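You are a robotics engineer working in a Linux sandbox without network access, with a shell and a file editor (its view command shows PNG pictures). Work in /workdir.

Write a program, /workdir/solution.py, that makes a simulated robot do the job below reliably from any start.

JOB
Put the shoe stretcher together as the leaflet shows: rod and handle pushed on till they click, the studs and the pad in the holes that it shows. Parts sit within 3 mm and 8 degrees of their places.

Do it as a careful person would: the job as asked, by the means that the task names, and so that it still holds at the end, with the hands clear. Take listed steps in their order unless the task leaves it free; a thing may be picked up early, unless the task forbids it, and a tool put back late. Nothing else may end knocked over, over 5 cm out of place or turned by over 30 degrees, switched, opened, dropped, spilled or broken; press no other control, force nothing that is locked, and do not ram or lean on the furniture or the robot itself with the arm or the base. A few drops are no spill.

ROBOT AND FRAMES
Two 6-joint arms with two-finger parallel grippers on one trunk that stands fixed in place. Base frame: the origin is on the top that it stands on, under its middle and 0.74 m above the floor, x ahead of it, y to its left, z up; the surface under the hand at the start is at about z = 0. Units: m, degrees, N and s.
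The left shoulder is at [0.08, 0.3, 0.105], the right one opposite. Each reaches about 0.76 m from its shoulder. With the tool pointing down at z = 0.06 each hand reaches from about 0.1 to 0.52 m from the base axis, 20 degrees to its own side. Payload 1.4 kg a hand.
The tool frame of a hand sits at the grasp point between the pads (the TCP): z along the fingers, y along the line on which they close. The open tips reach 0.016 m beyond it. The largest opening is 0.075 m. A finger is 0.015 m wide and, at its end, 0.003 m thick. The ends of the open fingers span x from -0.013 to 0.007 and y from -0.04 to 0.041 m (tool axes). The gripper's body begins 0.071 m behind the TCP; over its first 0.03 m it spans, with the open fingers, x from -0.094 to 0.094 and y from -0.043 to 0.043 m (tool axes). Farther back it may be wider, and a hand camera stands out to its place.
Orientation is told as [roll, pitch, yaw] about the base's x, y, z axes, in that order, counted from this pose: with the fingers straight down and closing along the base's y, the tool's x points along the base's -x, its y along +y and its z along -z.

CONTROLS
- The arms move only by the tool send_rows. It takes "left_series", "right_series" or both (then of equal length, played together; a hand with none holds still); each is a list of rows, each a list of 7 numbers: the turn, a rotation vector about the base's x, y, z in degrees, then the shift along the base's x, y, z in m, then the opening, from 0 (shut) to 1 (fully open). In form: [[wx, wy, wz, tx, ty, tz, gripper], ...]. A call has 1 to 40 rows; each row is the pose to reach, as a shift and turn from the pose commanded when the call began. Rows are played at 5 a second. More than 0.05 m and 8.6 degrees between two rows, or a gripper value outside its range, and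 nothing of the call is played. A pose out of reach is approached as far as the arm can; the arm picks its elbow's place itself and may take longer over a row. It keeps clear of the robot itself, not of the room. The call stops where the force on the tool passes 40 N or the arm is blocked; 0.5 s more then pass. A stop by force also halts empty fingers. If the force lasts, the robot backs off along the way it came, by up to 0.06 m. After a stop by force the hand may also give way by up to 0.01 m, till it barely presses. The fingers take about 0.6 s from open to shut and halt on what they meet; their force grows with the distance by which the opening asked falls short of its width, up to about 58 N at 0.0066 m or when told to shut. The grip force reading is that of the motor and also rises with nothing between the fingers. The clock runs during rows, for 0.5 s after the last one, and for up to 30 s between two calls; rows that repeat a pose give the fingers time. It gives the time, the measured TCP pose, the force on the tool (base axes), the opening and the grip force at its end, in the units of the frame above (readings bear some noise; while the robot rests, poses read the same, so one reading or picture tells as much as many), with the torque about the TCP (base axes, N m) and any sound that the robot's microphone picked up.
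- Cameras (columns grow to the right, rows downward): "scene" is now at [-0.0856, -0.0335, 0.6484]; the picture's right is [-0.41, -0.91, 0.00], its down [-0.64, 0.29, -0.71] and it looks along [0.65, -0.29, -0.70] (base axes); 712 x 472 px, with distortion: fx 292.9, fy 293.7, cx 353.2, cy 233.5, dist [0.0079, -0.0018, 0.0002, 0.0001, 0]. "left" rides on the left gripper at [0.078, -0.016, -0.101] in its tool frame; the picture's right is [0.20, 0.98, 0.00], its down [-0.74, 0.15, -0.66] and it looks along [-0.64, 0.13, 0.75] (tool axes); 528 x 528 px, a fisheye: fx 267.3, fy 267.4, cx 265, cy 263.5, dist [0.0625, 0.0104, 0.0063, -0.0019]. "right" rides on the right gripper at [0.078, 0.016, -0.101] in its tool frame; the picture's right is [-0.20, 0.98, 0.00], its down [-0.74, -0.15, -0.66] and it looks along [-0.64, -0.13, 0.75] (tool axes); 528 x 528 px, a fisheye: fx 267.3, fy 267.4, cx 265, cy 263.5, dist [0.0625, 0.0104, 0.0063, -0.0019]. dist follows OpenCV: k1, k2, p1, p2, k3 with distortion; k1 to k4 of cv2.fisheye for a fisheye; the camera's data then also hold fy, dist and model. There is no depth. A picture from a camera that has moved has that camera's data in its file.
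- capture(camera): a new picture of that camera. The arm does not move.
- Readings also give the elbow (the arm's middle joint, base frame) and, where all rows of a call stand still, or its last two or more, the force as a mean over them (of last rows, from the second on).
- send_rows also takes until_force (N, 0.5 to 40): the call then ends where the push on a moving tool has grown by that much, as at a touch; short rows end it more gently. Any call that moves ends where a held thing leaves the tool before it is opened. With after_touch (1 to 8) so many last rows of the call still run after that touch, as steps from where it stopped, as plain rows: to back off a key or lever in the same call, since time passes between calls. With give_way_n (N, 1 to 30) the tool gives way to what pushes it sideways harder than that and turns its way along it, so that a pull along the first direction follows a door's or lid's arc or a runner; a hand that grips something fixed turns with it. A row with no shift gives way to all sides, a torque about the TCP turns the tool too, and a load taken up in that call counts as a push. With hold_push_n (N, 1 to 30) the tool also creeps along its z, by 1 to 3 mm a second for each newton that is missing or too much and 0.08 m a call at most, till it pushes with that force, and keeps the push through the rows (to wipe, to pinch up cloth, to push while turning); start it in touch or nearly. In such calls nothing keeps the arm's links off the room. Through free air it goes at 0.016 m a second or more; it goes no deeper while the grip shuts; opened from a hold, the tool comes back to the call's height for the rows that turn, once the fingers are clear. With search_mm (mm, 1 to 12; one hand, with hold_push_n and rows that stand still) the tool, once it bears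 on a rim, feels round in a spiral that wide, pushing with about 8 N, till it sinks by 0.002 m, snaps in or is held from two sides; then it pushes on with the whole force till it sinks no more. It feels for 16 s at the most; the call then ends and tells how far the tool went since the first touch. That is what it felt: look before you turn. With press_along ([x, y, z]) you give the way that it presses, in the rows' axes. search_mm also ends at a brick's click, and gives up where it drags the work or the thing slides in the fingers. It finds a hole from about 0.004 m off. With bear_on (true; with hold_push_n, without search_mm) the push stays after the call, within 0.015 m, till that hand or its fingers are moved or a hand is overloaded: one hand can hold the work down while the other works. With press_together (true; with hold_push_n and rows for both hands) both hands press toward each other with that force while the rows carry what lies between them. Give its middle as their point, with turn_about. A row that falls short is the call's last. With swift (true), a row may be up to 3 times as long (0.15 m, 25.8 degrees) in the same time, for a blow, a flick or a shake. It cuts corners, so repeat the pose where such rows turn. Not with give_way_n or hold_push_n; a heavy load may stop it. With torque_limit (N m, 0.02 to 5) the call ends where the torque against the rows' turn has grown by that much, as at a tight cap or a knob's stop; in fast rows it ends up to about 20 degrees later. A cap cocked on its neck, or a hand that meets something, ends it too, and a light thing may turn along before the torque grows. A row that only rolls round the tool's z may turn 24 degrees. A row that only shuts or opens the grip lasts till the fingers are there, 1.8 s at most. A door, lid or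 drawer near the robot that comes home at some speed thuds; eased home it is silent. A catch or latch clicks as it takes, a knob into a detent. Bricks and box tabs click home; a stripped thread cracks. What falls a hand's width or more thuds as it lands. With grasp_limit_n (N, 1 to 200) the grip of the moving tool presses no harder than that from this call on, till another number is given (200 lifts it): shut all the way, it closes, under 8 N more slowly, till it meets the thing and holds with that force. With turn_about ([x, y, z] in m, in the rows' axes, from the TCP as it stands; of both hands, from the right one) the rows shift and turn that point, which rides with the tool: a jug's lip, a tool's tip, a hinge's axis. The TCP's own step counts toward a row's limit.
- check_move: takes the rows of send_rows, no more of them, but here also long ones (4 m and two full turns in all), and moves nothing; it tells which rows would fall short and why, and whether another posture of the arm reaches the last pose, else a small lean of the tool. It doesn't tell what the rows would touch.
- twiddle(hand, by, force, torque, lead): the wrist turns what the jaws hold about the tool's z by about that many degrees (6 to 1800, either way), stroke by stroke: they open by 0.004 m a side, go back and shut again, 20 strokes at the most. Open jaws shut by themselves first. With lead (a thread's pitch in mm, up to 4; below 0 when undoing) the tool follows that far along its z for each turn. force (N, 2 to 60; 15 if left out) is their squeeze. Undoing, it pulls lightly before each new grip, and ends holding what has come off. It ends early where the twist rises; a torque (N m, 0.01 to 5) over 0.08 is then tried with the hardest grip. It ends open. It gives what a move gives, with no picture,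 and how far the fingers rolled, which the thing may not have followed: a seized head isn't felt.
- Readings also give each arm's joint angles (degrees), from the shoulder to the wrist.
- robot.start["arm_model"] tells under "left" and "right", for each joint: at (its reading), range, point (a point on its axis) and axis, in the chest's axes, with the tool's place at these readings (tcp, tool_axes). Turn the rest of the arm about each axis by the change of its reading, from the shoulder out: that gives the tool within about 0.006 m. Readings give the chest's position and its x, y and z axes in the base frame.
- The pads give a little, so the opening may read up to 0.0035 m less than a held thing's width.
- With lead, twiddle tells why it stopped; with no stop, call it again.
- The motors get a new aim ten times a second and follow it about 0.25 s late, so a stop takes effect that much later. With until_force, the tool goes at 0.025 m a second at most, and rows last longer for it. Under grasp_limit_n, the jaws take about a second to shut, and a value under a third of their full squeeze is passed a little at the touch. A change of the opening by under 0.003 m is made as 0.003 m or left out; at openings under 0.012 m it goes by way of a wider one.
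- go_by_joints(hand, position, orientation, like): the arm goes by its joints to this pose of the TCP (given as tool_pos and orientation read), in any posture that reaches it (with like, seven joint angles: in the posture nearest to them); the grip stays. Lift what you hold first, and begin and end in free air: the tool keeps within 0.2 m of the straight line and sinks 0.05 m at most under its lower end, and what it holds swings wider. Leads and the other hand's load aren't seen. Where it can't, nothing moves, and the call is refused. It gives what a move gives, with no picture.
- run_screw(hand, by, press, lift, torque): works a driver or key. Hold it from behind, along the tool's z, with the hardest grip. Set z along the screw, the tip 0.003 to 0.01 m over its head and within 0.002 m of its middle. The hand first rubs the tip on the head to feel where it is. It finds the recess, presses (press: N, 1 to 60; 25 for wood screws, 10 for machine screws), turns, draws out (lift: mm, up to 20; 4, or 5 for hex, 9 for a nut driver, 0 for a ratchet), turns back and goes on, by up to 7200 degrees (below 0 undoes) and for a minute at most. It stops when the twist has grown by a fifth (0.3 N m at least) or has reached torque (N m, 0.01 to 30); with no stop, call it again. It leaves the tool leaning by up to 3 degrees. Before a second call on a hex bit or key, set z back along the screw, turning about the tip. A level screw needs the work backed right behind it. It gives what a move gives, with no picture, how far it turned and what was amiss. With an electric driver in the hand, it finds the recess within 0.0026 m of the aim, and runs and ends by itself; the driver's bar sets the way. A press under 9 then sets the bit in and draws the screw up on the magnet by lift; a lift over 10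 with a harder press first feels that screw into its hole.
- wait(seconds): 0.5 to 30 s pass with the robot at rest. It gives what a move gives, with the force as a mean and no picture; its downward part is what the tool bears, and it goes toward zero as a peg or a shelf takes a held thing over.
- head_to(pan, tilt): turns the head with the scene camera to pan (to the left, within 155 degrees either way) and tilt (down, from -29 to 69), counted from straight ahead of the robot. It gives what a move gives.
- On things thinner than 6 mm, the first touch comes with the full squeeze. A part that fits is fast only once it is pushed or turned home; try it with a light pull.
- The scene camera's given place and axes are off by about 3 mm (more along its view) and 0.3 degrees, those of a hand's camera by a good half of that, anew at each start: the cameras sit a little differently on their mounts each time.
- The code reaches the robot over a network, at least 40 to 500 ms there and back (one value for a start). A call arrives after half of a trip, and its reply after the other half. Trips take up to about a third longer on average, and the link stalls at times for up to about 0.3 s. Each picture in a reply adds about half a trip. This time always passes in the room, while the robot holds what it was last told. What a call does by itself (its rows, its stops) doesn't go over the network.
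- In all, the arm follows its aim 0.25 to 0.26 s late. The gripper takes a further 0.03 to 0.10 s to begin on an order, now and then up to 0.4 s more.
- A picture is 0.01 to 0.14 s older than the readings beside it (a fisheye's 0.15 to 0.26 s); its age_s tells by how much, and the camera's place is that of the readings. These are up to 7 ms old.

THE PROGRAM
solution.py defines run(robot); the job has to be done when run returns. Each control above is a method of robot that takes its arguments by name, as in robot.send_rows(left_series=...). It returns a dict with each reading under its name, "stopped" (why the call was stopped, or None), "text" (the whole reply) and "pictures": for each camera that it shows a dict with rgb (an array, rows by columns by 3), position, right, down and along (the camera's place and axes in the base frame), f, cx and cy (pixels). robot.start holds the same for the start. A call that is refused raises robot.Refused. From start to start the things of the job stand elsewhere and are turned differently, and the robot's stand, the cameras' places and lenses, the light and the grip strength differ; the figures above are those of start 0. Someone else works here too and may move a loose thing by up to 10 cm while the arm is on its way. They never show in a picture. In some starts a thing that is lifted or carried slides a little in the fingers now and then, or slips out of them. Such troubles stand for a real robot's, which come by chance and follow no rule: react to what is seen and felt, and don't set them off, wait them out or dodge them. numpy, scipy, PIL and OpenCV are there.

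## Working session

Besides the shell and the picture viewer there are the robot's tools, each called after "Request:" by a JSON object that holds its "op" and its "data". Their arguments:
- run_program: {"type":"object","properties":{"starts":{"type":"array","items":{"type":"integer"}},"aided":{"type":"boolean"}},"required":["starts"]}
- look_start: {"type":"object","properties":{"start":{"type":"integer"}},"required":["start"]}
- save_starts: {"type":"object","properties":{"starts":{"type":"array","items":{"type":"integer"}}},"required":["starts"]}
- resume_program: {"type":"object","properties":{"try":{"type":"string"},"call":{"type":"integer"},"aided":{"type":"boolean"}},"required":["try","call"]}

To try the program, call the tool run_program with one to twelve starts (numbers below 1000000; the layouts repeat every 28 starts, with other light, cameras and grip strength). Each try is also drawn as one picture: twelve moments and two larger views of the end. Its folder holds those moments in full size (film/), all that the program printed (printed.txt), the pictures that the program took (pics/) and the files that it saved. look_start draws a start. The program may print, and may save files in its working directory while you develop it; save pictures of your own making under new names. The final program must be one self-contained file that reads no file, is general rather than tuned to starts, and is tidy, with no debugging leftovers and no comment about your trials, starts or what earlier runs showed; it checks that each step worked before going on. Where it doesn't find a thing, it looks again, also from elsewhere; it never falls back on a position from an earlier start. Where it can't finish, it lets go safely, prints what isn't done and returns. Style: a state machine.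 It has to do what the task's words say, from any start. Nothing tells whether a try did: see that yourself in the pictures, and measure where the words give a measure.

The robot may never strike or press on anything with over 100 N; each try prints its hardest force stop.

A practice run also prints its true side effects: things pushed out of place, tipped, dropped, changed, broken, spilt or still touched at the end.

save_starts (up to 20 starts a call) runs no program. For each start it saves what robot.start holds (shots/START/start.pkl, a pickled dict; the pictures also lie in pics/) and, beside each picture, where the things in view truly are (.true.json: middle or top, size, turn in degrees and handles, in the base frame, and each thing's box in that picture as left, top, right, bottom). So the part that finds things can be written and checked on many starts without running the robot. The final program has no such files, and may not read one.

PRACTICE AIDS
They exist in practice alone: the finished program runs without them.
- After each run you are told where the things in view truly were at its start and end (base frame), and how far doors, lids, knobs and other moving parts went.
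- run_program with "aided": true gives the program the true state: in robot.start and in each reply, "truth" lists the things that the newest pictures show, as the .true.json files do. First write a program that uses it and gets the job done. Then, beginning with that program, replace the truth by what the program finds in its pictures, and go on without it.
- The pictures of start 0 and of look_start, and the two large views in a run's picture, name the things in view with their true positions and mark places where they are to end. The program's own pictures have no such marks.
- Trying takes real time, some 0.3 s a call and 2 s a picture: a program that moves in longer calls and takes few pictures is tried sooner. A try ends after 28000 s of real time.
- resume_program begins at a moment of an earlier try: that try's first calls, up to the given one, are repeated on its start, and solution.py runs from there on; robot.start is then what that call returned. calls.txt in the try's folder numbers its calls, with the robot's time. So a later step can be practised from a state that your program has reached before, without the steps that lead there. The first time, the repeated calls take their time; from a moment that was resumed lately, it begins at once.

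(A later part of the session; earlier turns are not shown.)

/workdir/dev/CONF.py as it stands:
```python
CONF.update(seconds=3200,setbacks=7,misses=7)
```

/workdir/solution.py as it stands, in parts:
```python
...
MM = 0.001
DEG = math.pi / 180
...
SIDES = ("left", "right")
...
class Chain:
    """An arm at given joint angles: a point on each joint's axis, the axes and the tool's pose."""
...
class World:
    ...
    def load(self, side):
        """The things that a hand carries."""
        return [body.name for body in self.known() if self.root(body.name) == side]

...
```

```bash
cd /workdir && cat src/e2_eyes.py; cat dev/hooks.py; cat dev/L.sh dev/S.sh
```

```text
# ---------------------------------------------------------------- looking

REACHES = (40, 24, 14, 8, 4, 2.5, 2.5)
SLID = spread([0, 0, 1], [1, 1, 0])  # a thing on a level top may shift and turn a little
PUSHED = spread([0, 0, 8], [10, 10, 0])
SLIPPED = spread([3, 8, 3], [4, 0.5, 4])  # in the fingers
LYING = spread([0.7, 0.7, 6], [3, 3, 0.3])
LEAFLET_TURNS = np.arange(-14, 15, 2) * DEG
LEAFLET_PLACES = box(np.arange(-0.1, 0.101, 0.008), np.arange(0.266, 0.37, 0.005), (-MAT_HEIGHT,))


class Eyes:
    """Takes pictures and keeps the world model true to them.

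    lost: things that are not where they were. tumbled: those that may have another side up.
    """

    def __init__(self, rig):
        self.rig, self.world = rig, rig.world
        self.lost, self.tumbled = set(), set(PARTS) - {"heel"}
        self.picture, self.matches = None, {}
        self.leaflet_scores = -np.add.outer((LEAFLET_TURNS / (4 * DEG)) ** 2,
                                            (((LEAFLET_PLACES - [0, 0.29, 0]) / [0.03, 0.015, 1]) ** 2).sum(1))

    def fit(self, fresh=(), start=None):
        """Fits all known things. A load is fitted only while `fresh`: it shows the same in every picture."""
        world, camera = self.world, self.picture.camera
        names = [body.name for body in world.known() if body.name != "leaflet"]
        passive = [member for name in self.lost if world.is_known(name) for member in world.family(name)]
        if camera in SIDES:
            passive += [name for name in world.load(camera) if name not in fresh]
            names += [camera] * (self.rig.asked_opening[camera] > 0 and not self.rig.lean[camera].any())
        return world.fit(self.picture, names, REACHES, passive, start)

    def total(self, matches, name):
        return sum((matches[member] for member in self.world.family(name)), Match())

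    def scenery(self, matches):
        """How well a picture is matched at all: by the board alone, or with the things on it."""
        return max(matches["board"], self.total(matches, "board"), key=lambda match: (match.confirms(), match.share))

    def look(self, camera, fresh=()):
        """Corrects the model by a new picture; tells whether the picture could be matched."""
        world = self.world
        self.picture = self.rig.capture(camera)
        prior = world.snapshot()
        self.matches = self.fit(fresh)
        if self.scenery(self.matches).share < 0.75:
            self.try_other_starts(prior, fresh)
        if not self.scenery(self.matches).confirms():
            world.restore(prior)
            self.matches = {name: Match() for name in self.matches}
            return False
        for name in ("toe", "rack", *PARTS):
            if world.is_known(name) and world.bodies[name].parent != "toe":
                prior = self.follow(name, prior, fresh)
        return True

    def try_other_starts(self, prior, fresh):
        """A camera's place may be too far off for the search for edges to take hold at once."""
        world = self.world
        best = world.snapshot()
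        for _ in range(10):
            world.restore(prior)
            start = self.rig.dice.multivariate_normal(np.zeros(len(world.cov)), world.cov, check_valid="ignore")
            matches = self.fit(fresh, start)
            if sum(matches.values(), Match()).agreed > sum(self.matches.values(), Match()).agreed:
                self.matches, best = matches, world.snapshot()
                if self.scenery(matches).share > 0.85:
                    break
        world.restore(best)

    def follow(self, name, prior, fresh):
        """Tries whether a thing that matches badly has moved a little, else counts it lost. Gives the prior to go on with."""
        world, match = self.world, self.total(self.matches, name)
        held = world.root(name) in SIDES
        if name not in self.lost and match.telling >= 15 and match.share < (0.9 if held else 0.7):
            best = world.snapshot()
            world.restore(prior)
            world.loosen(name, SLIPPED if held else PUSHED)
            loosened = world.snapshot()
            matches = self.fit((*fresh, name))
            trial = self.total(matches, name)
            if trial.confirms() and trial.agreed > 1.15 * match.agreed + 5:
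                self.matches, match, prior = matches, trial, loosened
            else:
                world.restore(best)
        large = name == "toe" or (held and PARTS[name].on_rod)
        if name != "rack" and match.refutes(45 if large else 15, 0.25 if held else 0.4):
            self.lost.add(name)
        elif match.confirms() and match.share > 0.8:
            self.lost.discard(name)
        return prior

    def locate_board(self):
        """Searches a new scene picture for the board; tells whether the rack and the toe block bear the find out."""
        world = self.world
        self.picture = self.rig.capture("scene")
        prior = world.snapshot()
        for board in likely_boards(world, self.picture):
            world.place("board", None, board, spread([0, 0, 3], [10, 10, 0]))
            world.colours.clear()
            world.balance(self.picture)
            world.place("rack", "board", shift(0, -0.09, 0), 2 * SLID)
            world.place("toe", "board", shift(-0.068, 0.04, 0.024), 3 * SLID)
            for name, pose in ON_RACK.items():
                world.place(name, "rack", pose, spread(0.7, [1, 0.5, 0.4]))
            matches = world.fit(self.picture, ["board", "rack", "toe"])
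            match = matches["rack"] + matches["toe"]
            if match.agreed > 60 and match.share > 0.75:
                return True
            world.restore(prior)
        return False

    def locate_leaflet(self):
        """Puts the leaflet where, beside the board, it fits this picture and the earlier ones best."""
        world, board = self.world, self.world.pose("board")
        attitudes = [turn((heading(board[:3, 0]) + angle) * EZ) for angle in LEAFLET_TURNS]
        places, free = carry(board, LEAFLET_PLACES), open_view(world, self.picture, ["leaflet"])
        self.leaflet_scores += score_poses(world, self.picture, free, "leaflet", attitudes, places, 0.006)
        row, column = np.unravel_index(self.leaflet_scores.argmax(), self.leaflet_scores.shape)
        world.place("leaflet", None, shift(places[column]) @ attitudes[row], spread(0, 0))

    def patches(self, name, count=3):
        """The places where the last picture may show a thing, likeliest first."""
        free = open_view(self.world, self.picture, (name, *self.lost))
        return likely_places(self.world, self.picture, free, SHAPES[name][PARTS[name].key if name in PARTS else 0], count)

    def search(self, name):
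        """Searches the last picture for a thing that lies on a level top; tells whether it was found for sure."""
        world, solid = self.world, SHAPES[name][0]
        rests = [lying(name, np.eye(4), half) for half in (0, 1)] if name == "toe" else PARTS[name].rests
        rests = rests if name in (*self.tumbled, "toe") else rests[:1]
        free = open_view(world, self.picture, (name, *self.lost))
        turns = np.arange(0, 2 * math.pi, np.clip(solid.thickness / solid.radius / 4, 3 * DEG, 15 * DEG))
        attitudes, poses = [turn(angle * EZ) @ rest for rest in rests for angle in turns], []
        for _, place in self.patches(name):
            radius, best = 0.012 + 0.6 * solid.thickness, []
            for _ in range(3):  # from low down a patch tells its distance badly
                places = grid(place, radius, 0.002 + solid.thickness / 50)
                scores = score_poses(world, self.picture, free, name, attitudes, places, 0.003)
                centre, place = place, places[scores.max(0).argmax()]
                if np.linalg.norm(place - centre) < 0.7 * radius:
                    break
            for row in np.argsort(-scores.max(1)):
                pose = shift(places[scores[row].argmax()]) @ attitudes[row]
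                if len(best) < (4 if poses else 10) and all(unlike(name, pose, other) for other in best):
                    best.append(pose)
            poses += best
        guesses = [("board", inverse(world.pose("board")) @ pose, LYING if name in PARTS else 2 * SLID,
                    1 if is_usual(name, pose) else 0.7) for pose in poses]
        guesses += [("toe", pose, spread(3, 1.5), 1) for pose in part_way_on(name)]
        guesses += [("rack", ON_RACK[name], spread(3, 4 * np.abs(ON_RACK[name][0, :3]) + 1.5), 1.3)] if name in ON_RACK else []
        prior, trials = world.snapshot(), []
        for parent, local, leeway, weight in guesses:
            world.place(name, parent, local, leeway)
            match = world.fit(self.picture, [name], REACHES[2:])[name]
            corners = carry(inverse(world.camera_pose(self.picture)) @ world.pose(name), solid.corners)
            if self.picture.shows(self.picture.pixels(corners)).mean() > 0.8:
                trials.append(((2 * match.agreed - match.telling) * weight, match, world.pose(name), world.snapshot()))
            world.restore(prior)
        if not trials:
            return False
        score, match, pose, state = max(trials, key=lambda trial: trial[0])
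        rivals = [trial[0] for trial in trials if unlike(name, pose, trial[2])]
        if name in ("toe", "heel") and match.telling < 45:
            return False
        if not match.confirms() or match.share < 0.7 or score < 1.15 * max(rivals, default=0):
            return False
        world.restore(state)
        self.lost.discard(name)
        return True


def part_way_on(name):
    """The poses, in the toe block's frame, of a part on its way to its seat; the rod may hang in the hole's mouth."""
    part = PARTS.get(name)
    poses = [part.seat @ shift(left, 0, 0) for left in np.arange(0, part.entry, 7 * MM)] if part else []
    return poses + [shift(-3 * MM, 0, 0) @ turn(8 * DEG * EY)] * (name == "rod")


def is_usual(name, pose):
    """Whether a thing has the side up that it usually has."""
    return name not in PARTS or (pose @ inverse(PARTS[name].rests[0]))[2, 2] > 0.9


def unlike(name, pose, other):
    """Whether two poses of a thing differ by more than a fit can make up for."""
    key = SHAPES[name][0].centre
    if np.linalg.norm(carry(pose, key) - carry(other, key)) > 0.012:
        return True
    if name == "spacer":
        return abs(pose[:3, 0] @ other[:3, 0]) < math.cos(25 * DEG)
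    askew = angle_between(pose[:3, 0], other[:3, 0]) > 25 * DEG
    return askew or (name == "heel" and angle_between(pose[:3, 2], other[:3, 2]) > 25 * DEG)
# ---- dev hooks
import pickle, time, os, sys, traceback
np.set_printoptions(suppress=True, linewidth=200, precision=1)
DEV = dict(n=0, calls=0, truth=[], save=True, t0=time.time(), stop=None)
CONF = {}
if os.path.exists('/workdir/dev/CONF.py'): exec(open('/workdir/dev/CONF.py').read())
TRUE_NAME = dict(toe='toe block', heel='heel block', rod='stretcher rod', spacer='spacer', handle='handle', pad='instep pad', stud1='stud', stud2='stud', stud3='stud', rack='rack')
CENTRE = dict(toe=(-.076, 0, -.002), heel=(.0273, 0, -.001), rod=(.0715, 0, 0), spacer=(.02, 0, 0), handle=(.0165, 0, 0), pad=(-.0005, 0, 0), stud1=(-.001, 0, 0), stud2=(-.001, 0, 0), stud3=(-.001, 0, 0), rack=(0, 0, .012))
def true_thing(w, name):
    c = carry(w.pose(name), CENTRE[name])
    t = [x for x in DEV['truth'] if TRUE_NAME[name] in x['name']]
    return c, (min(t, key=lambda x: np.linalg.norm(np.array(x['centre']) - c)) if t else None)
def truth_err(w, name):
    if not w.is_known(name): return ''
    c, t = true_thing(w, name)
    if t is None: return ''
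    return 'err%s' % ((c - t['centre']) @ w.pose('toe')[:3, :3] * 1e3)
def overlay(w, pic, k=2):
    im = cv2.resize(np.ascontiguousarray(pic.raw[..., ::-1].astype(np.uint8)), None, fx=k, fy=k, interpolation=cv2.INTER_CUBIC)
    cam = w.camera_pose(pic)
    for o in w.outlines(pic, [b.name for b in w.known()] + ['left', 'right']):
        off, sure = w.measure(pic, o, np.zeros((len(o.points), len(w.cov))), 2.5)
        for p, a, s in zip(pic.pixels(carry(inverse(cam), o.points)), off, sure):
            cv2.circle(im, tuple(int(round(v * k + (k - 1) / 2)) for v in p), 1 if k > 1 else 0, (0, 255, 0) if s > 0 and abs(a) < 1 else (0, 255, 255) if s > 0 else (255, 128, 0) if s < 0 else (0, 0, 255), -1)
    return im[::-1, ::-1] if pic.fisheye else im
class Spy:
    def __init__(s, robot):
        s.r = robot; s.start = robot.start; s.Refused = robot.Refused
        DEV['truth'] = robot.start.get('truth', [])
    def __getattr__(s, name):
        def f(**k):
            DEV['calls'] += 1
            r = getattr(s.r, name)(**k)
            if r.get('truth'): DEV['truth'] = r['truth']
            if name != 'capture':
                DEV['reply'] = r
                odd = [l for l in r['text'].splitlines() if not l.startswith(('stops so far', 'clock', 'left_', 'right_', 'chest', 'head', 'truth', 'left joints allow', 'right joints allow'))]
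                if odd: print('   [%d] %s !! %s' % (DEV['calls'], name, ' | '.join(odd)[:300]))
            else: DEV['last_capture'] = r
            return r
        return f
def dump_look(eyes, before, tag=''):
    w = eyes.world; job = DEV['job']
    DEV['n'] += 1
    extra = ''
    if job.name in PARTS and w.is_known(job.name):
        name = job.name
        extra = '| %s %s toe %s' % (name, truth_err(w, name), truth_err(w, 'toe'))
        if job.leg is not None and np.linalg.norm(job.off_seat(name)[1:]) < .03 and job.off_seat(name)[0] < PARTS[name].entry + .04:
            rel = inverse(job.seat_pose(name)) @ w.pose(name)
            extra += ' off%s tilt%s toe@%s %.1f bias%s' % (rel[:3, 3] / MM, rel[1:3, 0] / DEG, w.relative('toe', 'board')[:2, 3] / MM, heading(w.relative('toe', 'board')[:3, 0]) / DEG, job.rig.bias[job.leg.side] / DEG)
        elif job.leg is not None and w.root(name) is None:
            extra += ' miss%s' % (carry(inverse(w.pose(name) @ job.leg.grip.tool), w.pose(job.leg.side)[:3, 3]) / MM)
    print(' '.join((' '.join(['%s%d [%d] %s' % (tag, DEV['n'], DEV['calls'], eyes.picture.camera[0]), ' '.join('%s %.2f/%d' % (n, v.share, v.telling) for n, v in eyes.matches.items() if v.telling > 9 and (v.share < .75 or n == job.name)), 'LOST%s' % sorted(eyes.lost) if eyes.lost else '', extra])).split()).join(['  ', '']).replace('[ ', '['))
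    if DEV['save']:
        cv2.imwrite('o%03d.jpg' % DEV['n'], overlay(w, eyes.picture), [1, 85])
        pickle.dump(dict(before=before, after=w.snapshot(), joints=dict(w.joints), mount=w.mount, camera=eyes.picture.camera, reply=DEV['last_capture'], lost=set(eyes.lost), name=job.name), open('p%03d.pkl' % DEV['n'], 'wb'))
def state_before(w):
    return pickle.dumps((w.snapshot(), dict(w.joints), dict(w.opening), dict(w.colours)))
_look = Eyes.look
def look(self, camera, *a, **k):
    before = state_before(self.world)
    r = _look(self, camera, *a, **k)
    dump_look(self, before, 'look ' if r else 'BADlook ')
    return r
Eyes.look = look
_search = Eyes.search
def search(self, name):
    before = state_before(self.world)
    r = _search(self, name)
    dump_look(self, before, 'search %s %s %s ' % (name, r, truth_err(self.world, name)))
    return r
Eyes.search = search
_locate = Eyes.locate_leaflet
def locate(self):
    _locate(self)
    t = [x for x in DEV['truth'] if 'leaflet' in x['name']]; P = self.world.pose('leaflet')
    if t: print('   leaflet off', (P[:2, 3] - t[0]['centre'][:2]) @ P[:2, :2] / MM, '%.0f' % ((heading(P[:3, 0]) / DEG - t[0]['yaw'] + 180) % 360 - 180))
Eyes.locate_leaflet = locate
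_follow = Eyes.follow
def follow(self, name, prior, *a):
    old = self.world.bodies[name].local
    r = _follow(self, name, prior, *a)
    if r is not prior: print('   followed', name, step_between(old, self.world.bodies[name].local) / ([DEG] * 3 + [MM] * 3))
    return r
Eyes.follow = follow
_exert = Rig.exert
def exert(self, leans, aims=()):
    w = self.world; t0 = {s: w.pose(s) for s in leans}
    _exert(self, leans, aims)
    R = DEV['job'].seat_pose(DEV['job'].name)[:3, :3] if not aims and DEV['job'].name in PARTS else w.pose('board')[:3, :3]
    if aims: print('   tips z', *[carry(w.pose(s), TIP_LENGTH * EZ)[2].round(4) for s in SIDES], end='')
    print('   exert', *[x for s in leans for x in (s[0], '%.0fdeg' % (np.abs(leans[s]).max() / DEG), (w.pose(s)[:3, 3] - t0[s][:3, 3]) @ R / MM, 'F', np.array(DEV['reply'][s + '_ft_force']) @ R)])
Rig.exert = exert
_first = Planner.first_leg
def first_leg(self):
    leg = _first(self); w = self.world
    print('   plan cost %.1f' % self.cost)
    for tb, pl, h in self.entries or []:
        side, g = self.holds[h]; rel = inverse(w.pose('board')) @ tb.poses[pl]; tool = tb.poses[pl] @ g.tool
        print('     ', side, 'c %.1f g %.1f' % (tb.costs[pl, h], g.cost), g.point / MM, 'tilt %.0f' % (math.acos(-tool[2, 2]) / DEG), 'q', np.round(w.joints_for(side, tool) / DEG).astype(int), 'at', rel[:2, 3] / MM, 'yaw %.0f' % (heading(rel[:3, 0]) / DEG))
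    return leg
Planner.first_leg = first_leg
_step = Job.step
def step(self, state):
    DEV['job'] = self
    checkpoint(self, state)
    print('%s %s [call %d, %.0f s, clock %.0f]' % (state.name, self.name, DEV['calls'], time.time() - DEV['t0'], DEV.get('reply', {}).get('clock', 0)), flush=True)
    if time.time() - DEV['t0'] > CONF.get('seconds', 2400) or sum(self.setbacks.values()) > CONF.get('setbacks', 4) or self.misses > CONF.get('misses', 6) or CONF.get('stop', lambda j, s: 0)(self, state):
        print('DEV STOP'); return State.DONE
    n = sum(self.setbacks.values())
    r = _step(self, state)
    if sum(self.setbacks.values()) > n: print('  TROUBLE', self.problem)
    if state in (State.DRAW_BOARD, State.RETURN_BOARD): print('   drawn %.0f' % (self.drawn / MM), [(x['centre'], x['yaw']) for x in DEV['truth'] if 'board' in x['name']], self.world.pose('board')[:2, 3] / MM)
    if state is State.INSPECT: print('   final', {n: self.off_seat(n).round(4).tolist() for n in PARTS})
    if state is State.TAKE and self.leg: print('   closed %.1f for %.1f' % (self.world.opening[self.leg.side] / MM, self.leg.grip.width / MM))
    return r
Job.step = step
def checkpoint(job, st):
    w = job.world
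    own = {k: v for k, v in job.__dict__.items() if k not in ('rig', 'world', 'eyes', 'leg', 'failed')}
    own['problem'] = str(own['problem'])
    leg = job.leg and dict(job.leg.__dict__, grip=job.leg.grip.__dict__)
    state = dict(snap=w.snapshot(), world={k: v for k, v in w.__dict__.items() if k not in ('bodies', 'errors', 'cov')}, rig={k: v for k, v in job.rig.__dict__.items() if k not in ('robot', 'world')},
                 job=own, leg=leg, lost=job.eyes.lost, calls=DEV['calls'], n=DEV['n'], state=st.name)
    pickle.dump(state, open('ck%03d_%s.pkl' % (DEV['calls'], st.name), 'wb'))
def restored(robot, path):
    state = pickle.load(open(path, 'rb'))
    first = pickle.load(open('/workdir/shots/0/start.pkl', 'rb'))
    spy = Spy(robot); spy.start = first
    job = Job(spy); w = job.world
    w.restore(state['snap']); w.__dict__.update(state['world'])
    job.rig.__dict__.update(state['rig'])
    if 'command' not in state['rig']: job.rig.command = {s: job.rig.aim[s] + job.rig.lean[s] for s in SIDES}
    job.__dict__.update(state['job']); job.eyes.lost = state['lost']
    if state['leg']:
        job.leg = Leg.__new__(Leg); job.leg.__dict__.update(state['leg'])
        job.leg.grip = Grip.__new__(Grip); job.leg.grip.__dict__.update(state['leg']['grip'])
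    DEV.update(calls=state['calls'], n=state['n'], job=job)
    return job, State[state['state']]
def run(robot):
    if os.path.exists('/workdir/dev/RESUME') and robot.start.get('clock', 1) > 0:
        job, state = restored(robot, open('/workdir/dev/RESUME').read().strip())
    else:
        job, state = Job(Spy(robot)), State.SURVEY
    if 'main' in CONF: return CONF['main'](job, state)
    while state is not State.DONE:
        state = job.step(state)
#!/bin/bash
# L.sh run start [from to]: short log
f=$(printf "/workdir/runs/%03d_start%s/printed.txt" $1 $2)
sed -e 's/ bias\[.*//' -e 's/toe err\[[^]]*\]//' -e 's/ toe@.*//' $f | cut -c1-170 | sed -n "${3:-1},${4:-\$}p"
#!/bin/bash
# S.sh run: troubles and outcome of each start
for d in $(printf "/workdir/runs/%03d_start*" $1); do echo "== $(basename $d)"; grep -nE 'TROUBLE|!!|followed|BADlook|search|Not done|put together|DEV STOP|Error|Traceback' $d/printed.txt | grep -v 'heard: snap$' | sed -e 's/ bias\[.*//' -e 's/toe err\[[^]]*\]//' -e 's/ toe@.*//' | cut -c1-${2:-130} | head -${3:-14}; grep -E '^[A-Z_]+ ' $d/printed.txt | awk '$1=="ENGAGE"{e[$2]++} $1=="PUT_DOWN"{p[$2]++} {last=$0} END{for(k in e) if(e[k]>1) printf "%s engages %d; ",k,e[k]; for(k in p) printf "%s staged %d; ",k,p[k]; print last}'; done
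```

```bash
cd /workdir && cat dev/ck.py; python3 - <<'E'
import pickle,glob,numpy as np
np.set_printoptions(suppress=True,precision=1,linewidth=200)
import sys
sys.path.insert(0,'/workdir')
from solution import *
import __main__
for f in sorted(glob.glob('runs/041_start64006/ck*')):
    try: s=pickle.load(open(f,'rb'))
    except Exception as e: print(f,e); continue
    r=s['rig'];w=s['world']
    print(f.split('/')[-1].ljust(24),*[ '%s bias %s cmd-q %s dx %s'%(a[0],r['bias'][a]/DEG,(r['command'][a]-w['joints'][a])/DEG, (Chain(a,r['command'][a]).tool-Chain(a,w['joints'][a]).tool)[:3,3]/MM) for a in SIDES])
E
grep -n '!!' runs/041_start64006/printed.txt | grep -v 'held thing left' | cut -c1-330
```

```text
exec(open('/workdir/dev/load.py').read())
exec(open('/workdir/dev/hooks.py').read())
class Dummy:
    start={};Refused=Exception
def job_at(run,name):
    f=sorted(glob.glob(rundir(run)+'/ck%s*.pkl'%name))[-1]
    return restored(Dummy(),f)
ck000_SURVEY.pkl         l bias [0. 0. 0. 0. 0. 0.] cmd-q [0. 0. 0. 0. 0. 0.] dx [0. 0. 0.] r bias [0. 0. 0. 0. 0. 0.] cmd-q [0. 0. 0. 0. 0. 0.] dx [0. 0. 0.]
ck011_CHOOSE.pkl         l bias [0. 0. 0. 0. 0. 0.] cmd-q [-0.3  0.3  0.5  0.1 -0.7 -0.3] dx [-0.9 -0.6 -3.7] r bias [0. 0. 0. 0. 0. 0.] cmd-q [ 0.2 -0.4  0.4  0.3 -0.1  0. ] dx [-0.8  3.2 -0.7]
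ck011_FIND.pkl           l bias [0. 0. 0. 0. 0. 0.] cmd-q [-0.3  0.3  0.5  0.1 -0.7 -0.3] dx [-0.9 -0.6 -3.7] r bias [0. 0. 0. 0. 0. 0.] cmd-q [ 0.2 -0.4  0.4  0.3 -0.1  0. ] dx [-0.8  3.2 -0.7]
ck014_CHOOSE.pkl         l bias [0. 0. 0. 0. 0. 0.] cmd-q [-0.3  0.4  0.4  0.2 -0.7 -0.3] dx [-1.  -0.4 -3.4] r bias [0. 0. 0. 0. 0. 0.] cmd-q [-0.1  1.  -1.3  0.2  0.1 -0.1] dx [ 3.9 -2.1 -0.8]
ck014_MAKE_ROOM.pkl      l bias [0. 0. 0. 0. 0. 0.] cmd-q [-0.3  0.4  0.4  0.2 -0.7 -0.3] dx [-1.  -0.4 -3.4] r bias [0. 0. 0. 0. 0. 0.] cmd-q [-0.1  1.  -1.3  0.2  0.1 -0.1] dx [ 3.9 -2.1 -0.8]
ck014_PLAN.pkl           l bias [0. 0. 0. 0. 0. 0.] cmd-q [-0.3  0.4  0.4  0.2 -0.7 -0.3] dx [-1.  -0.4 -3.4] r bias [0. 0. 0. 0. 0. 0.] cmd-q [-0.1  1.  -1.3  0.2  0.1 -0.1] dx [ 3.9 -2.1 -0.8]
ck028_TAKE.pkl           l bias [-0.1 -0.2  0.2 -0.2 -0.1 -0. ] cmd-q [-0.1  0.  -0.1  0.  -0.1 -0. ] dx [-0.4 -0.7  0.4] r bias [0. 0. 0. 0. 0. 0.] cmd-q [-0.2  0.   0.1  0.3 -0.2 -0.2] dx [-1.1  1.  -0.8]
ck040_LINE_UP.pkl        l bias [-0.1 -0.2  0.2 -0.2 -0.1 -0. ] cmd-q [-0.1  0.  -0.   0.1 -0.1 -0.1] dx [-0.5 -0.2 -0.1] r bias [ 0.   0.1 -0.1 -0.   0.   0. ] cmd-q [-0.  -0.6 -0.7  0.4  0.1  0. ] dx [ 2.2 -1.   6.3]
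ck040_MAKE_ROOM.pkl      l bias [-0.1 -0.2  0.2 -0.2 -0.1 -0. ] cmd-q [-0.1  0.  -0.   0.1 -0.1 -0.1] dx [-0.5 -0.2 -0.1] r bias [ 0.   0.1 -0.1 -0.   0.   0. ] cmd-q [-0.  -0.6 -0.7  0.4  0.1  0. ] dx [ 2.2 -1.   6.3]
ck051_ENGAGE.pkl         l bias [-0.1 -0.2  0.2 -0.2 -0.1 -0. ] cmd-q [-0.1  3.5  2.4  6.   0.6 -0.1] dx [-24.8  36.8 -50.5] r bias [-0.  -0.4 -0.1 -0.1 -0.1 -0. ] cmd-q [-0.  -0.4 -0.1  0.1 -0.1 -0.2] dx [0.4 0.2 3. ]
ck053_SEAT.pkl           l bias [-0.1 -0.2  0.2 -0.2 -0.1 -0. ] cmd-q [-0.1  3.5  2.4  6.   0.6 -0.1] dx [-24.8  36.8 -50.5] r bias [-0.  -0.4 -0.1 -0.1 -0.1 -0. ] cmd-q [ 0.1 -0.7  0.2 -0.3 -0.2  0. ] dx [1.  1.2 3.7]
ck065_RECOVER.pkl        l bias [-0.1 -0.2  0.2 -0.2 -0.1 -0. ] cmd-q [ 0.4  6.2  3.1  3.   0.  -0.1] dx [-19.6  38.1 -71.9] r bias [-0.  -0.4 -0.1 -0.1 -0.1 -0. ] cmd-q [  3.5   0.3   2.1  15.2 -12.5  -0.9] dx [-79.6  51.2   9.8]
ck066_LET_GO.pkl         l bias [-0.1 -0.2  0.2 -0.2 -0.1 -0. ] cmd-q [ 0.4  6.2  3.1  3.   0.  -0.1] dx [-19.6  38.1 -71.9] r bias [-0.  -0.4 -0.1 -0.1 -0.1 -0. ] cmd-q [  3.5   0.3   2.1  15.2 -12.5  -0.9] dx [-79.6  51.2   9.8]
ck067_RECOVER.pkl        l bias [-0.1 -0.2  0.2 -0.2 -0.1 -0. ] cmd-q [0. 0. 0. 0. 0. 0.] dx [0. 0. 0.] r bias [-0.  -0.4 -0.1 -0.1 -0.1 -0. ] cmd-q [0. 0. 0. 0. 0. 0.] dx [0. 0. 0.]
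ck068_CHOOSE.pkl         l bias [-0.1 -0.2  0.2 -0.2 -0.1 -0. ] cmd-q [-0.   0.   0.  -0.2 -0.1 -0.1] dx [ 0.5 -0.5  0.2] r bias [-0.  -0.4 -0.1 -0.1 -0.1 -0. ] cmd-q [ 0.3 -0.7 -0.7 -1.5  1.2  0.2] dx [10.1 -0.8  5.7]
ck068_MAKE_ROOM.pkl      l bias [-0.1 -0.2  0.2 -0.2 -0.1 -0. ] cmd-q [-0.   0.   0.  -0.2 -0.1 -0.1] dx [ 0.5 -0.5  0.2] r bias [-0.  -0.4 -0.1 -0.1 -0.1 -0. ] cmd-q [ 0.3 -0.7 -0.7 -1.5  1.2  0.2] dx [10.1 -0.8  5.7]
ck068_PLAN.pkl           l bias [-0.1 -0.2  0.2 -0.2 -0.1 -0. ] cmd-q [-0.   0.   0.  -0.2 -0.1 -0.1] dx [ 0.5 -0.5  0.2] r bias [-0.  -0.4 -0.1 -0.1 -0.1 -0. ] cmd-q [ 0.3 -0.7 -0.7 -1.5  1.2  0.2] dx [10.1 -0.8  5.7]
ck068_TAKE.pkl           l bias [-0.1 -0.2  0.2 -0.2 -0.1 -0. ] cmd-q [-0.   0.   0.  -0.2 -0.1 -0.1] dx [ 0.5 -0.5  0.2] r bias [-0.  -0.4 -0.1 -0.1 -0.1 -0. ] cmd-q [ 0.3 -0.7 -0.7 -1.5  1.2  0.2] dx [10.1 -0.8  5.7]
ck084_SEAT.pkl           l bias [-0.1 -0.2  0.2 -0.2 -0.1 -0. ] cmd-q [-0.   0.  -0.1 -0.2 -0.  -0. ] dx [ 0.3 -0.9  0.4] r bias [ 0.1  0.6  0.1 -3.   2.1 -0.2] cmd-q [ 0.   0.5  0.3 -3.2  2.  -0.4] dx [10.5 -5.2  1. ]
ck087_LET_GO.pkl         l bias [-0.1 -0.2  0.2 -0.2 -0.1 -0. ] cmd-q [ 0.   0.1  0.1 -0.3 -0.   0. ] dx [ 0.4 -0.4 -0.8] r bias [ 0.1  0.6  0.1 -3.   2.1 -0.2] cmd-q [ 0.   0.5  0.2 -3.1  2.  -0.4] dx [10.4 -5.3  1. ]
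ck089_CHECK.pkl          l bias [-0.1 -0.2  0.2 -0.2 -0.1 -0. ] cmd-q [-0.   0.1  0.1 -0.3 -0.   0. ] dx [ 0.2 -0.3 -0.9] r bias [ 0.1  0.6  0.1 -3.   2.1 -0.2] cmd-q [ 0.4  0.2 -0.3 -2.8  2.3  0.1] dx [12.2 -3.1  5.3]
ck090_CHOOSE.pkl         l bias [-0.1 -0.2  0.2 -0.2 -0.1 -0. ] cmd-q [-0.   0.1  0.1 -0.3 -0.   0. ] dx [ 0.2 -0.3 -0.9] r bias [ 0.1  0.6  0.1 -3.   2.1 -0.2] cmd-q [ 0.4  0.2 -0.3 -2.8  2.3  0.1] dx [12.2 -3.1  5.3]
ck090_MAKE_ROOM.pkl      l bias [-0.1 -0.2  0.2 -0.2 -0.1 -0. ] cmd-q [-0.   0.1  0.1 -0.3 -0.   0. ] dx [ 0.2 -0.3 -0.9] r bias [ 0.1  0.6  0.1 -3.   2.1 -0.2] cmd-q [ 0.4  0.2 -0.3 -2.8  2.3  0.1] dx [12.2 -3.1  5.3]
ck090_PLAN.pkl           l bias [-0.1 -0.2  0.2 -0.2 -0.1 -0. ] cmd-q [-0.   0.1  0.1 -0.3 -0.   0. ] dx [ 0.2 -0.3 -0.9] r bias [ 0.1  0.6  0.1 -3.   2.1 -0.2] cmd-q [ 0.4  0.2 -0.3 -2.8  2.3  0.1] dx [12.2 -3.1  5.3]
ck090_TAKE.pkl           l bias [-0.1 -0.2  0.2 -0.2 -0.1 -0. ] cmd-q [-0.   0.1  0.1 -0.3 -0.   0. ] dx [ 0.2 -0.3 -0.9] r bias [ 0.1  0.6  0.1 -3.   2.1 -0.2] cmd-q [ 0.4  0.2 -0.3 -2.8  2.3  0.1] dx [12.2 -3.1  5.3]
ck102_LINE_UP.pkl        l bias [-0.1 -0.2  0.2 -0.2 -0.1 -0. ] cmd-q [ 0.  -0.1  0.4 -0.5  0.1  0. ] dx [ 0.1 -0.1 -0.8] r bias [ 0.2 -0.6  0.9 -3.2  0.7  0.2] cmd-q [ 0.2 -0.5  0.7 -3.   0.7  0.2] dx [ 9.5 -4.7  0.7]
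ck102_MAKE_ROOM.pkl      l bias [-0.1 -0.2  0.2 -0.2 -0.1 -0. ] cmd-q [ 0.  -0.1  0.4 -0.5  0.1  0. ] dx [ 0.1 -0.1 -0.8] r bias [ 0.2 -0.6  0.9 -3.2  0.7  0.2] cmd-q [ 0.2 -0.5  0.7 -3.   0.7  0.2] dx [ 9.5 -4.7  0.7]
ck111_ENGAGE.pkl         l bias [-0.1 -0.2  0.2 -0.2 -0.1 -0. ] cmd-q [-0.   3.4  2.8  6.1  0.5 -0.3] dx [-25.9  38.7 -50.9] r bias [ 0.1 -0.1  0.3 -2.7  1.5  0.1] cmd-q [ 0.2 -0.1  0.2 -2.4  1.5 -0. ] dx [ 9.3 -3.9 -0.2]
ck113_SEAT.pkl           l bias [-0.1 -0.2  0.2 -0.2 -0.1 -0. ] cmd-q [-0.1  3.4  2.8  6.1  0.5 -0.4] dx [-25.9  38.7 -50.9] r bias [ 0.1 -0.1  0.3 -2.7  1.5  0.1] cmd-q [ 0.1 -0.  -0.1 -2.3  1.3 -0.2] dx [ 9.6 -3.9  0.4]
ck117_LINE_UP.pkl        l bias [-0.1 -0.2  0.2 -0.2 -0.1 -0. ] cmd-q [-0.1  3.4  2.7  6.2  0.5 -0.3] dx [-25.8  38.6 -50.9] r bias [ 0.1 -0.1  0.3 -2.7  1.5  0.1] cmd-q [ 1.3  0.1  0.5  0.6 -0.9  1.2] dx [-4.4 12.7 -3.2]
ck122_ENGAGE.pkl         l bias [-0.1 -0.2  0.2 -0.2 -0.1 -0. ] cmd-q [-0.1  3.4  2.7  6.2  0.4 -0.4] dx [-25.8  38.6 -50.9] r bias [ 0.1 -0.2  0.3 -2.7  1.5  0.1] cmd-q [ 0.1 -0.2  0.4 -2.8  1.4  0. ] dx [ 9.9 -4.4  0.1]
ck124_SEAT.pkl           l bias [-0.1 -0.2  0.2 -0.2 -0.1 -0. ] cmd-q [-0.1  3.4  2.7  6.2  0.4 -0.4] dx [-25.8  38.6 -50.9] r bias [ 0.1 -0.2  0.3 -2.7  1.5  0.1] cmd-q [ 0.2 -0.2  0.3 -2.3  1.6 -0. ] dx [ 8.5 -4.   0.4]
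ck133_LET_GO.pkl         l bias [-0.1 -0.2  0.2 -0.2 -0.1 -0. ] cmd-q [ 0.  -0.1  0.2 -0.4 -0.2 -0.3] dx [ 0.6 -0.3  0.1] r bias [ 0.1 -0.2  0.3 -2.7  1.5  0.1] cmd-q [-0.1 -0.1 -0.2 -3.3  2.6 -0. ] dx [15.4 -8.   1.4]
ck135_CHECK.pkl          l bias [-0.1 -0.2  0.2 -0.2 -0.1 -0. ] cmd-q [ 0.  -0.1  0.3 -0.4 -0.2 -0.3] dx [ 0.6 -0.2  0.1] r bias [ 0.1 -0.2  0.3 -2.7  1.5  0.1] cmd-q [ 0.1 -0.7 -0.3 -2.1  1.6  0.4] dx [11.1 -3.1  5.5]
ck136_CHOOSE.pkl         l bias [-0.1 -0.2  0.2 -0.2 -0.1 -0. ] cmd-q [ 0.  -0.1  0.3 -0.4 -0.2 -0.3] dx [ 0.6 -0.2  0.1] r bias [ 0.1 -0.2  0.3 -2.7  1.5  0.1] cmd-q [ 0.1 -0.7 -0.3 -2.1  1.6  0.4] dx [11.1 -3.1  5.5]
ck136_MAKE_ROOM.pkl      l bias [-0.1 -0.2  0.2 -0.2 -0.1 -0. ] cmd-q [ 0.  -0.1  0.3 -0.4 -0.2 -0.3] dx [ 0.6 -0.2  0.1] r bias [ 0.1 -0.2  0.3 -2.7  1.5  0.1] cmd-q [ 0.1 -0.7 -0.3 -2.1  1.6  0.4] dx [11.1 -3.1  5.5]
ck136_PLAN.pkl           l bias [-0.1 -0.2  0.2 -0.2 -0.1 -0. ] cmd-q [ 0.  -0.1  0.3 -0.4 -0.2 -0.3] dx [ 0.6 -0.2  0.1] r bias [ 0.1 -0.2  0.3 -2.7  1.5  0.1] cmd-q [ 0.1 -0.7 -0.3 -2.1  1.6  0.4] dx [11.1 -3.1  5.5]
ck140_TAKE.pkl           l bias [-0.1 -0.2  0.2 -0.2 -0.1 -0. ] cmd-q [-0.3  0.1 -0.2  0.5 -0.2 -0.5] dx [ 0.5 -1.7 -0.3] r bias [ 0.1 -0.2  0.3 -2.7  1.5  0.1] cmd-q [ 0.1 -0.7 -0.  -2.2  1.6  0.4] dx [10.4 -3.5  4.3]
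ck143_CHOOSE.pkl         l bias [-0.1 -0.2  0.2 -0.2 -0.1 -0. ] cmd-q [-0.3  0.1 -0.2  0.4 -0.2 -0.6] dx [ 0.4 -1.6  0. ] r bias [ 0.1 -0.2  0.3 -2.7  1.5  0.1] cmd-q [-0.7  2.1 -0.6 -3.8 -2.2  0.9] dx [11.  -4.8 -6.2]
ck143_FIND.pkl           l bias [-0.1 -0.2  0.2 -0.2 -0.1 -0. ] cmd-q [-0.3  0.1 -0.2  0.4 -0.2 -0.6] dx [ 0.4 -1.6  0. ] r bias [ 0.1 -0.2  0.3 -2.7  1.5  0.1] cmd-q [-0.7  2.1 -0.6 -3.8 -2.2  0.9] dx [11.  -4.8 -6.2]
ck143_RECOVER.pkl        l bias [-0.1 -0.2  0.2 -0.2 -0.1 -0. ] cmd-q [-0.3  0.1 -0.2  0.4 -0.2 -0.6] dx [ 0.4 -1.6  0. ] r bias [ 0.1 -0.2  0.3 -2.7  1.5  0.1] cmd-q [-0.7  2.1 -0.6 -3.8 -2.2  0.9] dx [11.  -4.8 -6.2]
ck146_CHOOSE.pkl         l bias [-0.1 -0.2  0.2 -0.2 -0.1 -0. ] cmd-q [-0.3  0.1 -0.2  0.4 -0.2 -0.6] dx [ 0.4 -1.5  0.1] r bias [ 0.1 -0.2  0.3 -2.7  1.5  0.1] cmd-q [-0.1 -0.6  1.8 -4.4 -0.1  0.2] dx [ 8.  -2.8  3.8]
ck146_MAKE_ROOM.pkl      l bias [-0.1 -0.2  0.2 -0.2 -0.1 -0. ] cmd-q [-0.3  0.1 -0.2  0.4 -0.2 -0.6] dx [ 0.4 -1.5  0.1] r bias [ 0.1 -0.2  0.3 -2.7  1.5  0.1] cmd-q [-0.1 -0.6  1.8 -4.4 -0.1  0.2] dx [ 8.  -2.8  3.8]
ck146_PLAN.pkl           l bias [-0.1 -0.2  0.2 -0.2 -0.1 -0. ] cmd-q [-0.3  0.1 -0.2  0.4 -0.2 -0.6] dx [ 0.4 -1.5  0.1] r bias [ 0.1 -0.2  0.3 -2.7  1.5  0.1] cmd-q [-0.1 -0.6  1.8 -4.4 -0.1  0.2] dx [ 8.  -2.8  3.8]
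ck146_TAKE.pkl           l bias [-0.1 -0.2  0.2 -0.2 -0.1 -0. ] cmd-q [-0.3  0.1 -0.2  0.4 -0.2 -0.6] dx [ 0.4 -1.5  0.1] r bias [ 0.1 -0.2  0.3 -2.7  1.5  0.1] cmd-q [-0.1 -0.6  1.8 -4.4 -0.1  0.2] dx [ 8.  -2.8  3.8]
ck160_MAKE_ROOM.pkl      l bias [-0.1 -0.2  0.2 -0.2 -0.1 -0. ] cmd-q [-0.1  0.  -0.3  0.4 -0.1 -0.5] dx [ 0.1 -1.   0.8] r bias [-0.6  1.5 -0.7 -3.4 -2.   1. ] cmd-q [-0.6  1.6 -0.8 -4.1 -2.   1. ] dx [11.7 -5.1 -0.1]
ck160_PLAN.pkl           l bias [-0.1 -0.2  0.2 -0.2 -0.1 -0. ] cmd-q [-0.1  0.  -0.3  0.4 -0.1 -0.5] dx [ 0.1 -1.   0.8] r bias [-0.6  1.5 -0.7 -3.4 -2.   1. ] cmd-q [-0.6  1.6 -0.8 -4.1 -2.   1. ] dx [11.7 -5.1 -0.1]
ck160_PUT_DOWN.pkl       l bias [-0.1 -0.2  0.2 -0.2 -0.1 -0. ] cmd-q [-0.1  0.  -0.3  0.4 -0.1 -0.5] dx [ 0.1 -1.   0.8] r bias [-0.6  1.5 -0.7 -3.4 -2.   1. ] cmd-q [-0.6  1.6 -0.8 -4.1 -2.   1. ] dx [11.7 -5.1 -0.1]
ck169_CHOOSE.pkl         l bias [-0.1 -0.2  0.2 -0.2 -0.1 -0. ] cmd-q [-0.1  0.  -0.3  0.4  0.  -0.4] dx [ 0.1 -0.9  1.2] r bias [ 0.1  2.  -1.2 -1.8  2.  -0.4] cmd-q [ 0.1  2.1 -1.6 -1.7  2.9 -0.6] dx [10.7 -3.9 -3.4]
ck169_MAKE_ROOM.pkl      l bias [-0.1 -0.2  0.2 -0.2 -0.1 -0. ] cmd-q [-0.1  0.  -0.3  0.4  0.  -0.4] dx [ 0.1 -0.9  1.2] r bias [ 0.1  2.  -1.2 -1.8  2.  -0.4] cmd-q [ 0.1  2.1 -1.6 -1.7  2.9 -0.6] dx [10.7 -3.9 -3.4]
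ck169_PLAN.pkl           l bias [-0.1 -0.2  0.2 -0.2 -0.1 -0. ] cmd-q [-0.1  0.  -0.3  0.4  0.  -0.4] dx [ 0.1 -0.9  1.2] r bias [ 0.1  2.  -1.2 -1.8  2.  -0.4] cmd-q [ 0.1  2.1 -1.6 -1.7  2.9 -0.6] dx [10.7 -3.9 -3.4]
ck183_TAKE.pkl           l bias [ 0.  -0.3 -0.2 -0.1  0.2 -0.2] cmd-q [ 0.  -0.2 -0.1 -0.1  0.1 -0.3] dx [ 0.5 -1.3  2.9] r bias [ 0.1  2.  -1.2 -1.8  2.  -0.4] cmd-q [ 1.2 -0.4  1.5 -3.3 -0.   1. ] dx [ 9.9 -5.1 -2.6]
ck195_LINE_UP.pkl        l bias [ 0.  -0.3 -0.2 -0.1  0.2 -0.2] cmd-q [ 0.  -0.3 -0.  -0.2  0.1 -0.3] dx [ 0.3 -1.1  2.7] r bias [-1.   1.1 -0.9 -1.9 -2.4 -0.1] cmd-q [-1.   0.8 -1.8 -1.7 -2.4 -0.2] dx [13.1 -5.   5.9]
ck195_MAKE_ROOM.pkl      l bias [ 0.  -0.3 -0.2 -0.1  0.2 -0.2] cmd-q [ 0.  -0.3 -0.  -0.2  0.1 -0.3] dx [ 0.3 -1.1  2.7] r bias [-1.   1.1 -0.9 -1.9 -2.4 -0.1] cmd-q [-1.   0.8 -1.8 -1.7 -2.4 -0.2] dx [13.1 -5.   5.9]
ck196_RECOVER.pkl        l bias [ 0.  -0.3 -0.2 -0.1  0.2 -0.2] cmd-q [0. 0. 0. 0. 0. 0.] dx [0. 0. 0.] r bias [-1.   1.1 -0.9 -1.9 -2.4 -0.1] cmd-q [0. 0. 0. 0. 0. 0.] dx [0. 0. 0.]
ck198_CHOOSE.pkl         l bias [ 0.  -0.3 -0.2 -0.1  0.2 -0.2] cmd-q [-0.  -0.   0.1 -0.  -0.  -0. ] dx [-0.1  0.1 -0.1] r bias [-1.   1.1 -0.9 -1.9 -2.4 -0.1] cmd-q [-0.2 -0.8 -0.5  0.6 -0.6  0.1] dx [-2.7  0.8  8.4]
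ck198_FIND.pkl           l bias [ 0.  -0.3 -0.2 -0.1  0.2 -0.2] cmd-q [-0.  -0.   0.1 -0.  -0.  -0. ] dx [-0.1  0.1 -0.1] r bias [-1.   1.1 -0.9 -1.9 -2.4 -0.1] cmd-q [-0.2 -0.8 -0.5  0.6 -0.6  0.1] dx [-2.7  0.8  8.4]
ck213_CHOOSE.pkl         l bias [ 0.  -0.3 -0.2 -0.1  0.2 -0.2] cmd-q [-0.   0.   0.1 -0.  -0.1 -0.1] dx [-0.3  0.3 -0.8] r bias [-1.   1.1 -0.9 -1.9 -2.4 -0.1] cmd-q [ 0.2 -0.8  1.2 -0.2 -0.2 -0.3] dx [-3.2  3.2 -2.6]
ck213_DRAW_BOARD.pkl     l bias [ 0.  -0.3 -0.2 -0.1  0.2 -0.2] cmd-q [-0.   0.   0.1 -0.  -0.1 -0.1] dx [-0.3  0.3 -0.8] r bias [-1.   1.1 -0.9 -1.9 -2.4 -0.1] cmd-q [ 0.2 -0.8  1.2 -0.2 -0.2 -0.3] dx [-3.2  3.2 -2.6]
ck213_PLAN.pkl           l bias [ 0.  -0.3 -0.2 -0.1  0.2 -0.2] cmd-q [-0.   0.   0.1 -0.  -0.1 -0.1] dx [-0.3  0.3 -0.8] r bias [-1.   1.1 -0.9 -1.9 -2.4 -0.1] cmd-q [ 0.2 -0.8  1.2 -0.2 -0.2 -0.3] dx [-3.2  3.2 -2.6]
ck247_RECOVER.pkl        l bias [ 0.  -0.  -0.2  0.   0.   0. ] cmd-q [0. 0. 0. 0. 0. 0.] dx [0. 0. 0.] r bias [-0.  -0.   0.1 -0.1 -0.   0.1] cmd-q [0. 0. 0. 0. 0. 0.] dx [0. 0. 0.]
ck251_CHOOSE.pkl         l bias [ 0.  -0.  -0.2  0.   0.   0. ] cmd-q [-0.4 -0.4 -0.3 -0.7 -3.   0.6] dx [7.4 0.5 6.7] r bias [-0.  -0.   0.1 -0.1 -0.   0.1] cmd-q [ 1.5  0.9 -1.9  4.6  0.6  1.6] dx [-6.  -4.2  7.8]
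ck251_MAKE_ROOM.pkl      l bias [ 0.  -0.  -0.2  0.   0.   0. ] cmd-q [-0.4 -0.4 -0.3 -0.7 -3.   0.6] dx [7.4 0.5 6.7] r bias [-0.  -0.   0.1 -0.1 -0.   0.1] cmd-q [ 1.5  0.9 -1.9  4.6  0.6  1.6] dx [-6.  -4.2  7.8]
ck251_PLAN.pkl           l bias [ 0.  -0.  -0.2  0.   0.   0. ] cmd-q [-0.4 -0.4 -0.3 -0.7 -3.   0.6] dx [7.4 0.5 6.7] r bias [-0.  -0.   0.1 -0.1 -0.   0.1] cmd-q [ 1.5  0.9 -1.9  4.6  0.6  1.6] dx [-6.  -4.2  7.8]
ck253_TAKE.pkl           l bias [ 0.  -0.  -0.2  0.   0.   0. ] cmd-q [-5.6  0.5 -0.7 -1.3 -6.2 -4. ] dx [11.1  2.9  2.5] r bias [-0.  -0.   0.1 -0.1 -0.   0.1] cmd-q [ 1.7  1.  -1.8  4.8  0.7  1.9] dx [-6.5 -4.6  7.5]
ck257_RECOVER.pkl        l bias [ 0.  -0.  -0.2  0.   0.   0. ] cmd-q [-5.5  0.5 -0.7 -1.3 -6.1 -4. ] dx [11.   2.9  2.6] r bias [-0.  -0.   0.1 -0.1 -0.   0.1] cmd-q [-1.1 -2.7  4.  -3.3  0.  -1.9] dx [-5.6 -8.7  4.4]
ck258_CHOOSE.pkl         l bias [ 0.  -0.  -0.2  0.   0.   0. ] cmd-q [-5.4  0.5 -0.7 -1.4 -5.8 -3.8] dx [11.5  2.7  2.7] r bias [-0.  -0.   0.1 -0.1 -0.   0.1] cmd-q [-1.4 -3.   3.5 -2.4 -0.5 -2.4] dx [-6.6 -9.9  8.5]
ck258_FIND.pkl           l bias [ 0.  -0.  -0.2  0.   0.   0. ] cmd-q [-5.4  0.5 -0.7 -1.4 -5.8 -3.8] dx [11.5  2.7  2.7] r bias [-0.  -0.   0.1 -0.1 -0.   0.1] cmd-q [-1.4 -3.   3.5 -2.4 -0.5 -2.4] dx [-6.6 -9.9  8.5]
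ck263_CHOOSE.pkl         l bias [ 0.  -0.  -0.2  0.   0.   0. ] cmd-q [-5.4  0.5 -0.8 -1.3 -5.7 -3.8] dx [11.4  2.7  3. ] r bias [-0.  -0.   0.1 -0.1 -0.   0.1] cmd-q [-0.6 -3.7  3.8 -2.7  1.  -2.8] dx [-7.2 -7.4 12.6]
ck263_MAKE_ROOM.pkl      l bias [ 0.  -0.  -0.2  0.   0.   0. ] cmd-q [-5.4  0.5 -0.8 -1.3 -5.7 -3.8] dx [11.4  2.7  3. ] r bias [-0.  -0.   0.1 -0.1 -0.   0.1] cmd-q [-0.6 -3.7  3.8 -2.7  1.  -2.8] dx [-7.2 -7.4 12.6]
ck263_PLAN.pkl           l bias [ 0.  -0.  -0.2  0.   0.   0. ] cmd-q [-5.4  0.5 -0.8 -1.3 -5.7 -3.8] dx [11.4  2.7  3. ] r bias [-0.  -0.   0.1 -0.1 -0.   0.1] cmd-q [-0.6 -3.7  3.8 -2.7  1.  -2.8] dx [-7.2 -7.4 12.6]
ck263_TAKE.pkl           l bias [ 0.  -0.  -0.2  0.   0.   0. ] cmd-q [-5.4  0.5 -0.8 -1.3 -5.7 -3.8] dx [11.4  2.7  3. ] r bias [-0.  -0.   0.1 -0.1 -0.   0.1] cmd-q [-0.6 -3.7  3.8 -2.7  1.  -2.8] dx [-7.2 -7.4 12.6]
ck280_RECOVER.pkl        l bias [ 0.  -0.  -0.2  0.   0.   0. ] cmd-q [-5.4  0.4 -0.9 -1.2 -5.7 -3.8] dx [11.2  2.5  3.3] r bias [-0.8 -2.   2.  -4.   0.4 -2.2] cmd-q [-0.8 -5.1  8.1 -5.4  0.5 -2.3] dx [-6.6 -8.8  8.4]
ck281_CHOOSE.pkl         l bias [ 0.  -0.  -0.2  0.   0.   0. ] cmd-q [-5.4  0.4 -0.9 -1.2 -5.7 -3.8] dx [11.2  2.5  3.3] r bias [-0.8 -2.   2.  -4.   0.4 -2.2] cmd-q [-1.  -6.1  9.  -6.1  0.1 -2.7] dx [-6.  -9.7 14. ]
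ck281_MAKE_ROOM.pkl      l bias [ 0.  -0.  -0.2  0.   0.   0. ] cmd-q [-5.4  0.4 -0.9 -1.2 -5.7 -3.8] dx [11.2  2.5  3.3] r bias [-0.8 -2.   2.  -4.   0.4 -2.2] cmd-q [-1.  -6.1  9.  -6.1  0.1 -2.7] dx [-6.  -9.7 14. ]
ck281_PLAN.pkl           l bias [ 0.  -0.  -0.2  0.   0.   0. ] cmd-q [-5.4  0.4 -0.9 -1.2 -5.7 -3.8] dx [11.2  2.5  3.3] r bias [-0.8 -2.   2.  -4.   0.4 -2.2] cmd-q [-1.  -6.1  9.  -6.1  0.1 -2.7] dx [-6.  -9.7 14. ]
ck281_TAKE.pkl           l bias [ 0.  -0.  -0.2  0.   0.   0. ] cmd-q [-5.4  0.4 -0.9 -1.2 -5.7 -3.8] dx [11.2  2.5  3.3] r bias [-0.8 -2.   2.  -4.   0.4 -2.2] cmd-q [-1.  -6.1  9.  -6.1  0.1 -2.7] dx [-6.  -9.7 14. ]
ck298_RECOVER.pkl        l bias [ 0.  -0.  -0.2  0.   0.   0. ] cmd-q [-5.3  0.4 -0.8 -1.2 -5.6 -3.7] dx [11.2  2.2  3.4] r bias [-0.6 -2.   2.  -4.   0.6 -2.3] cmd-q [-0.6 -4.9  8.4 -5.9  0.7 -2.2] dx [-6.6 -7.7  5.2]
52:   [64] send_rows !! heard: snap
54:   [65] send_rows !! left hand out of reach, approached as far as the arm can: row 2 (row 2: the arm would meet the other arm; short by 0.007 m and 1.0 degrees)
60:   [67] send_rows !! stopped in row 1 (left hand): the force on the tool passed its limit at 40 N (the readings are from after the stop); the commanded pose is now the measured one
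241:   [247] send_rows !! stopped in row 3 (right hand): the arm was blocked (hand on something outside); the commanded pose is now the measured one
245:   [251] send_rows !! right hand out of reach, approached as far as the arm can: row 3 (row 3: the arm would meet the robot's body; short by 0.012 m and 0.0 degrees)
```

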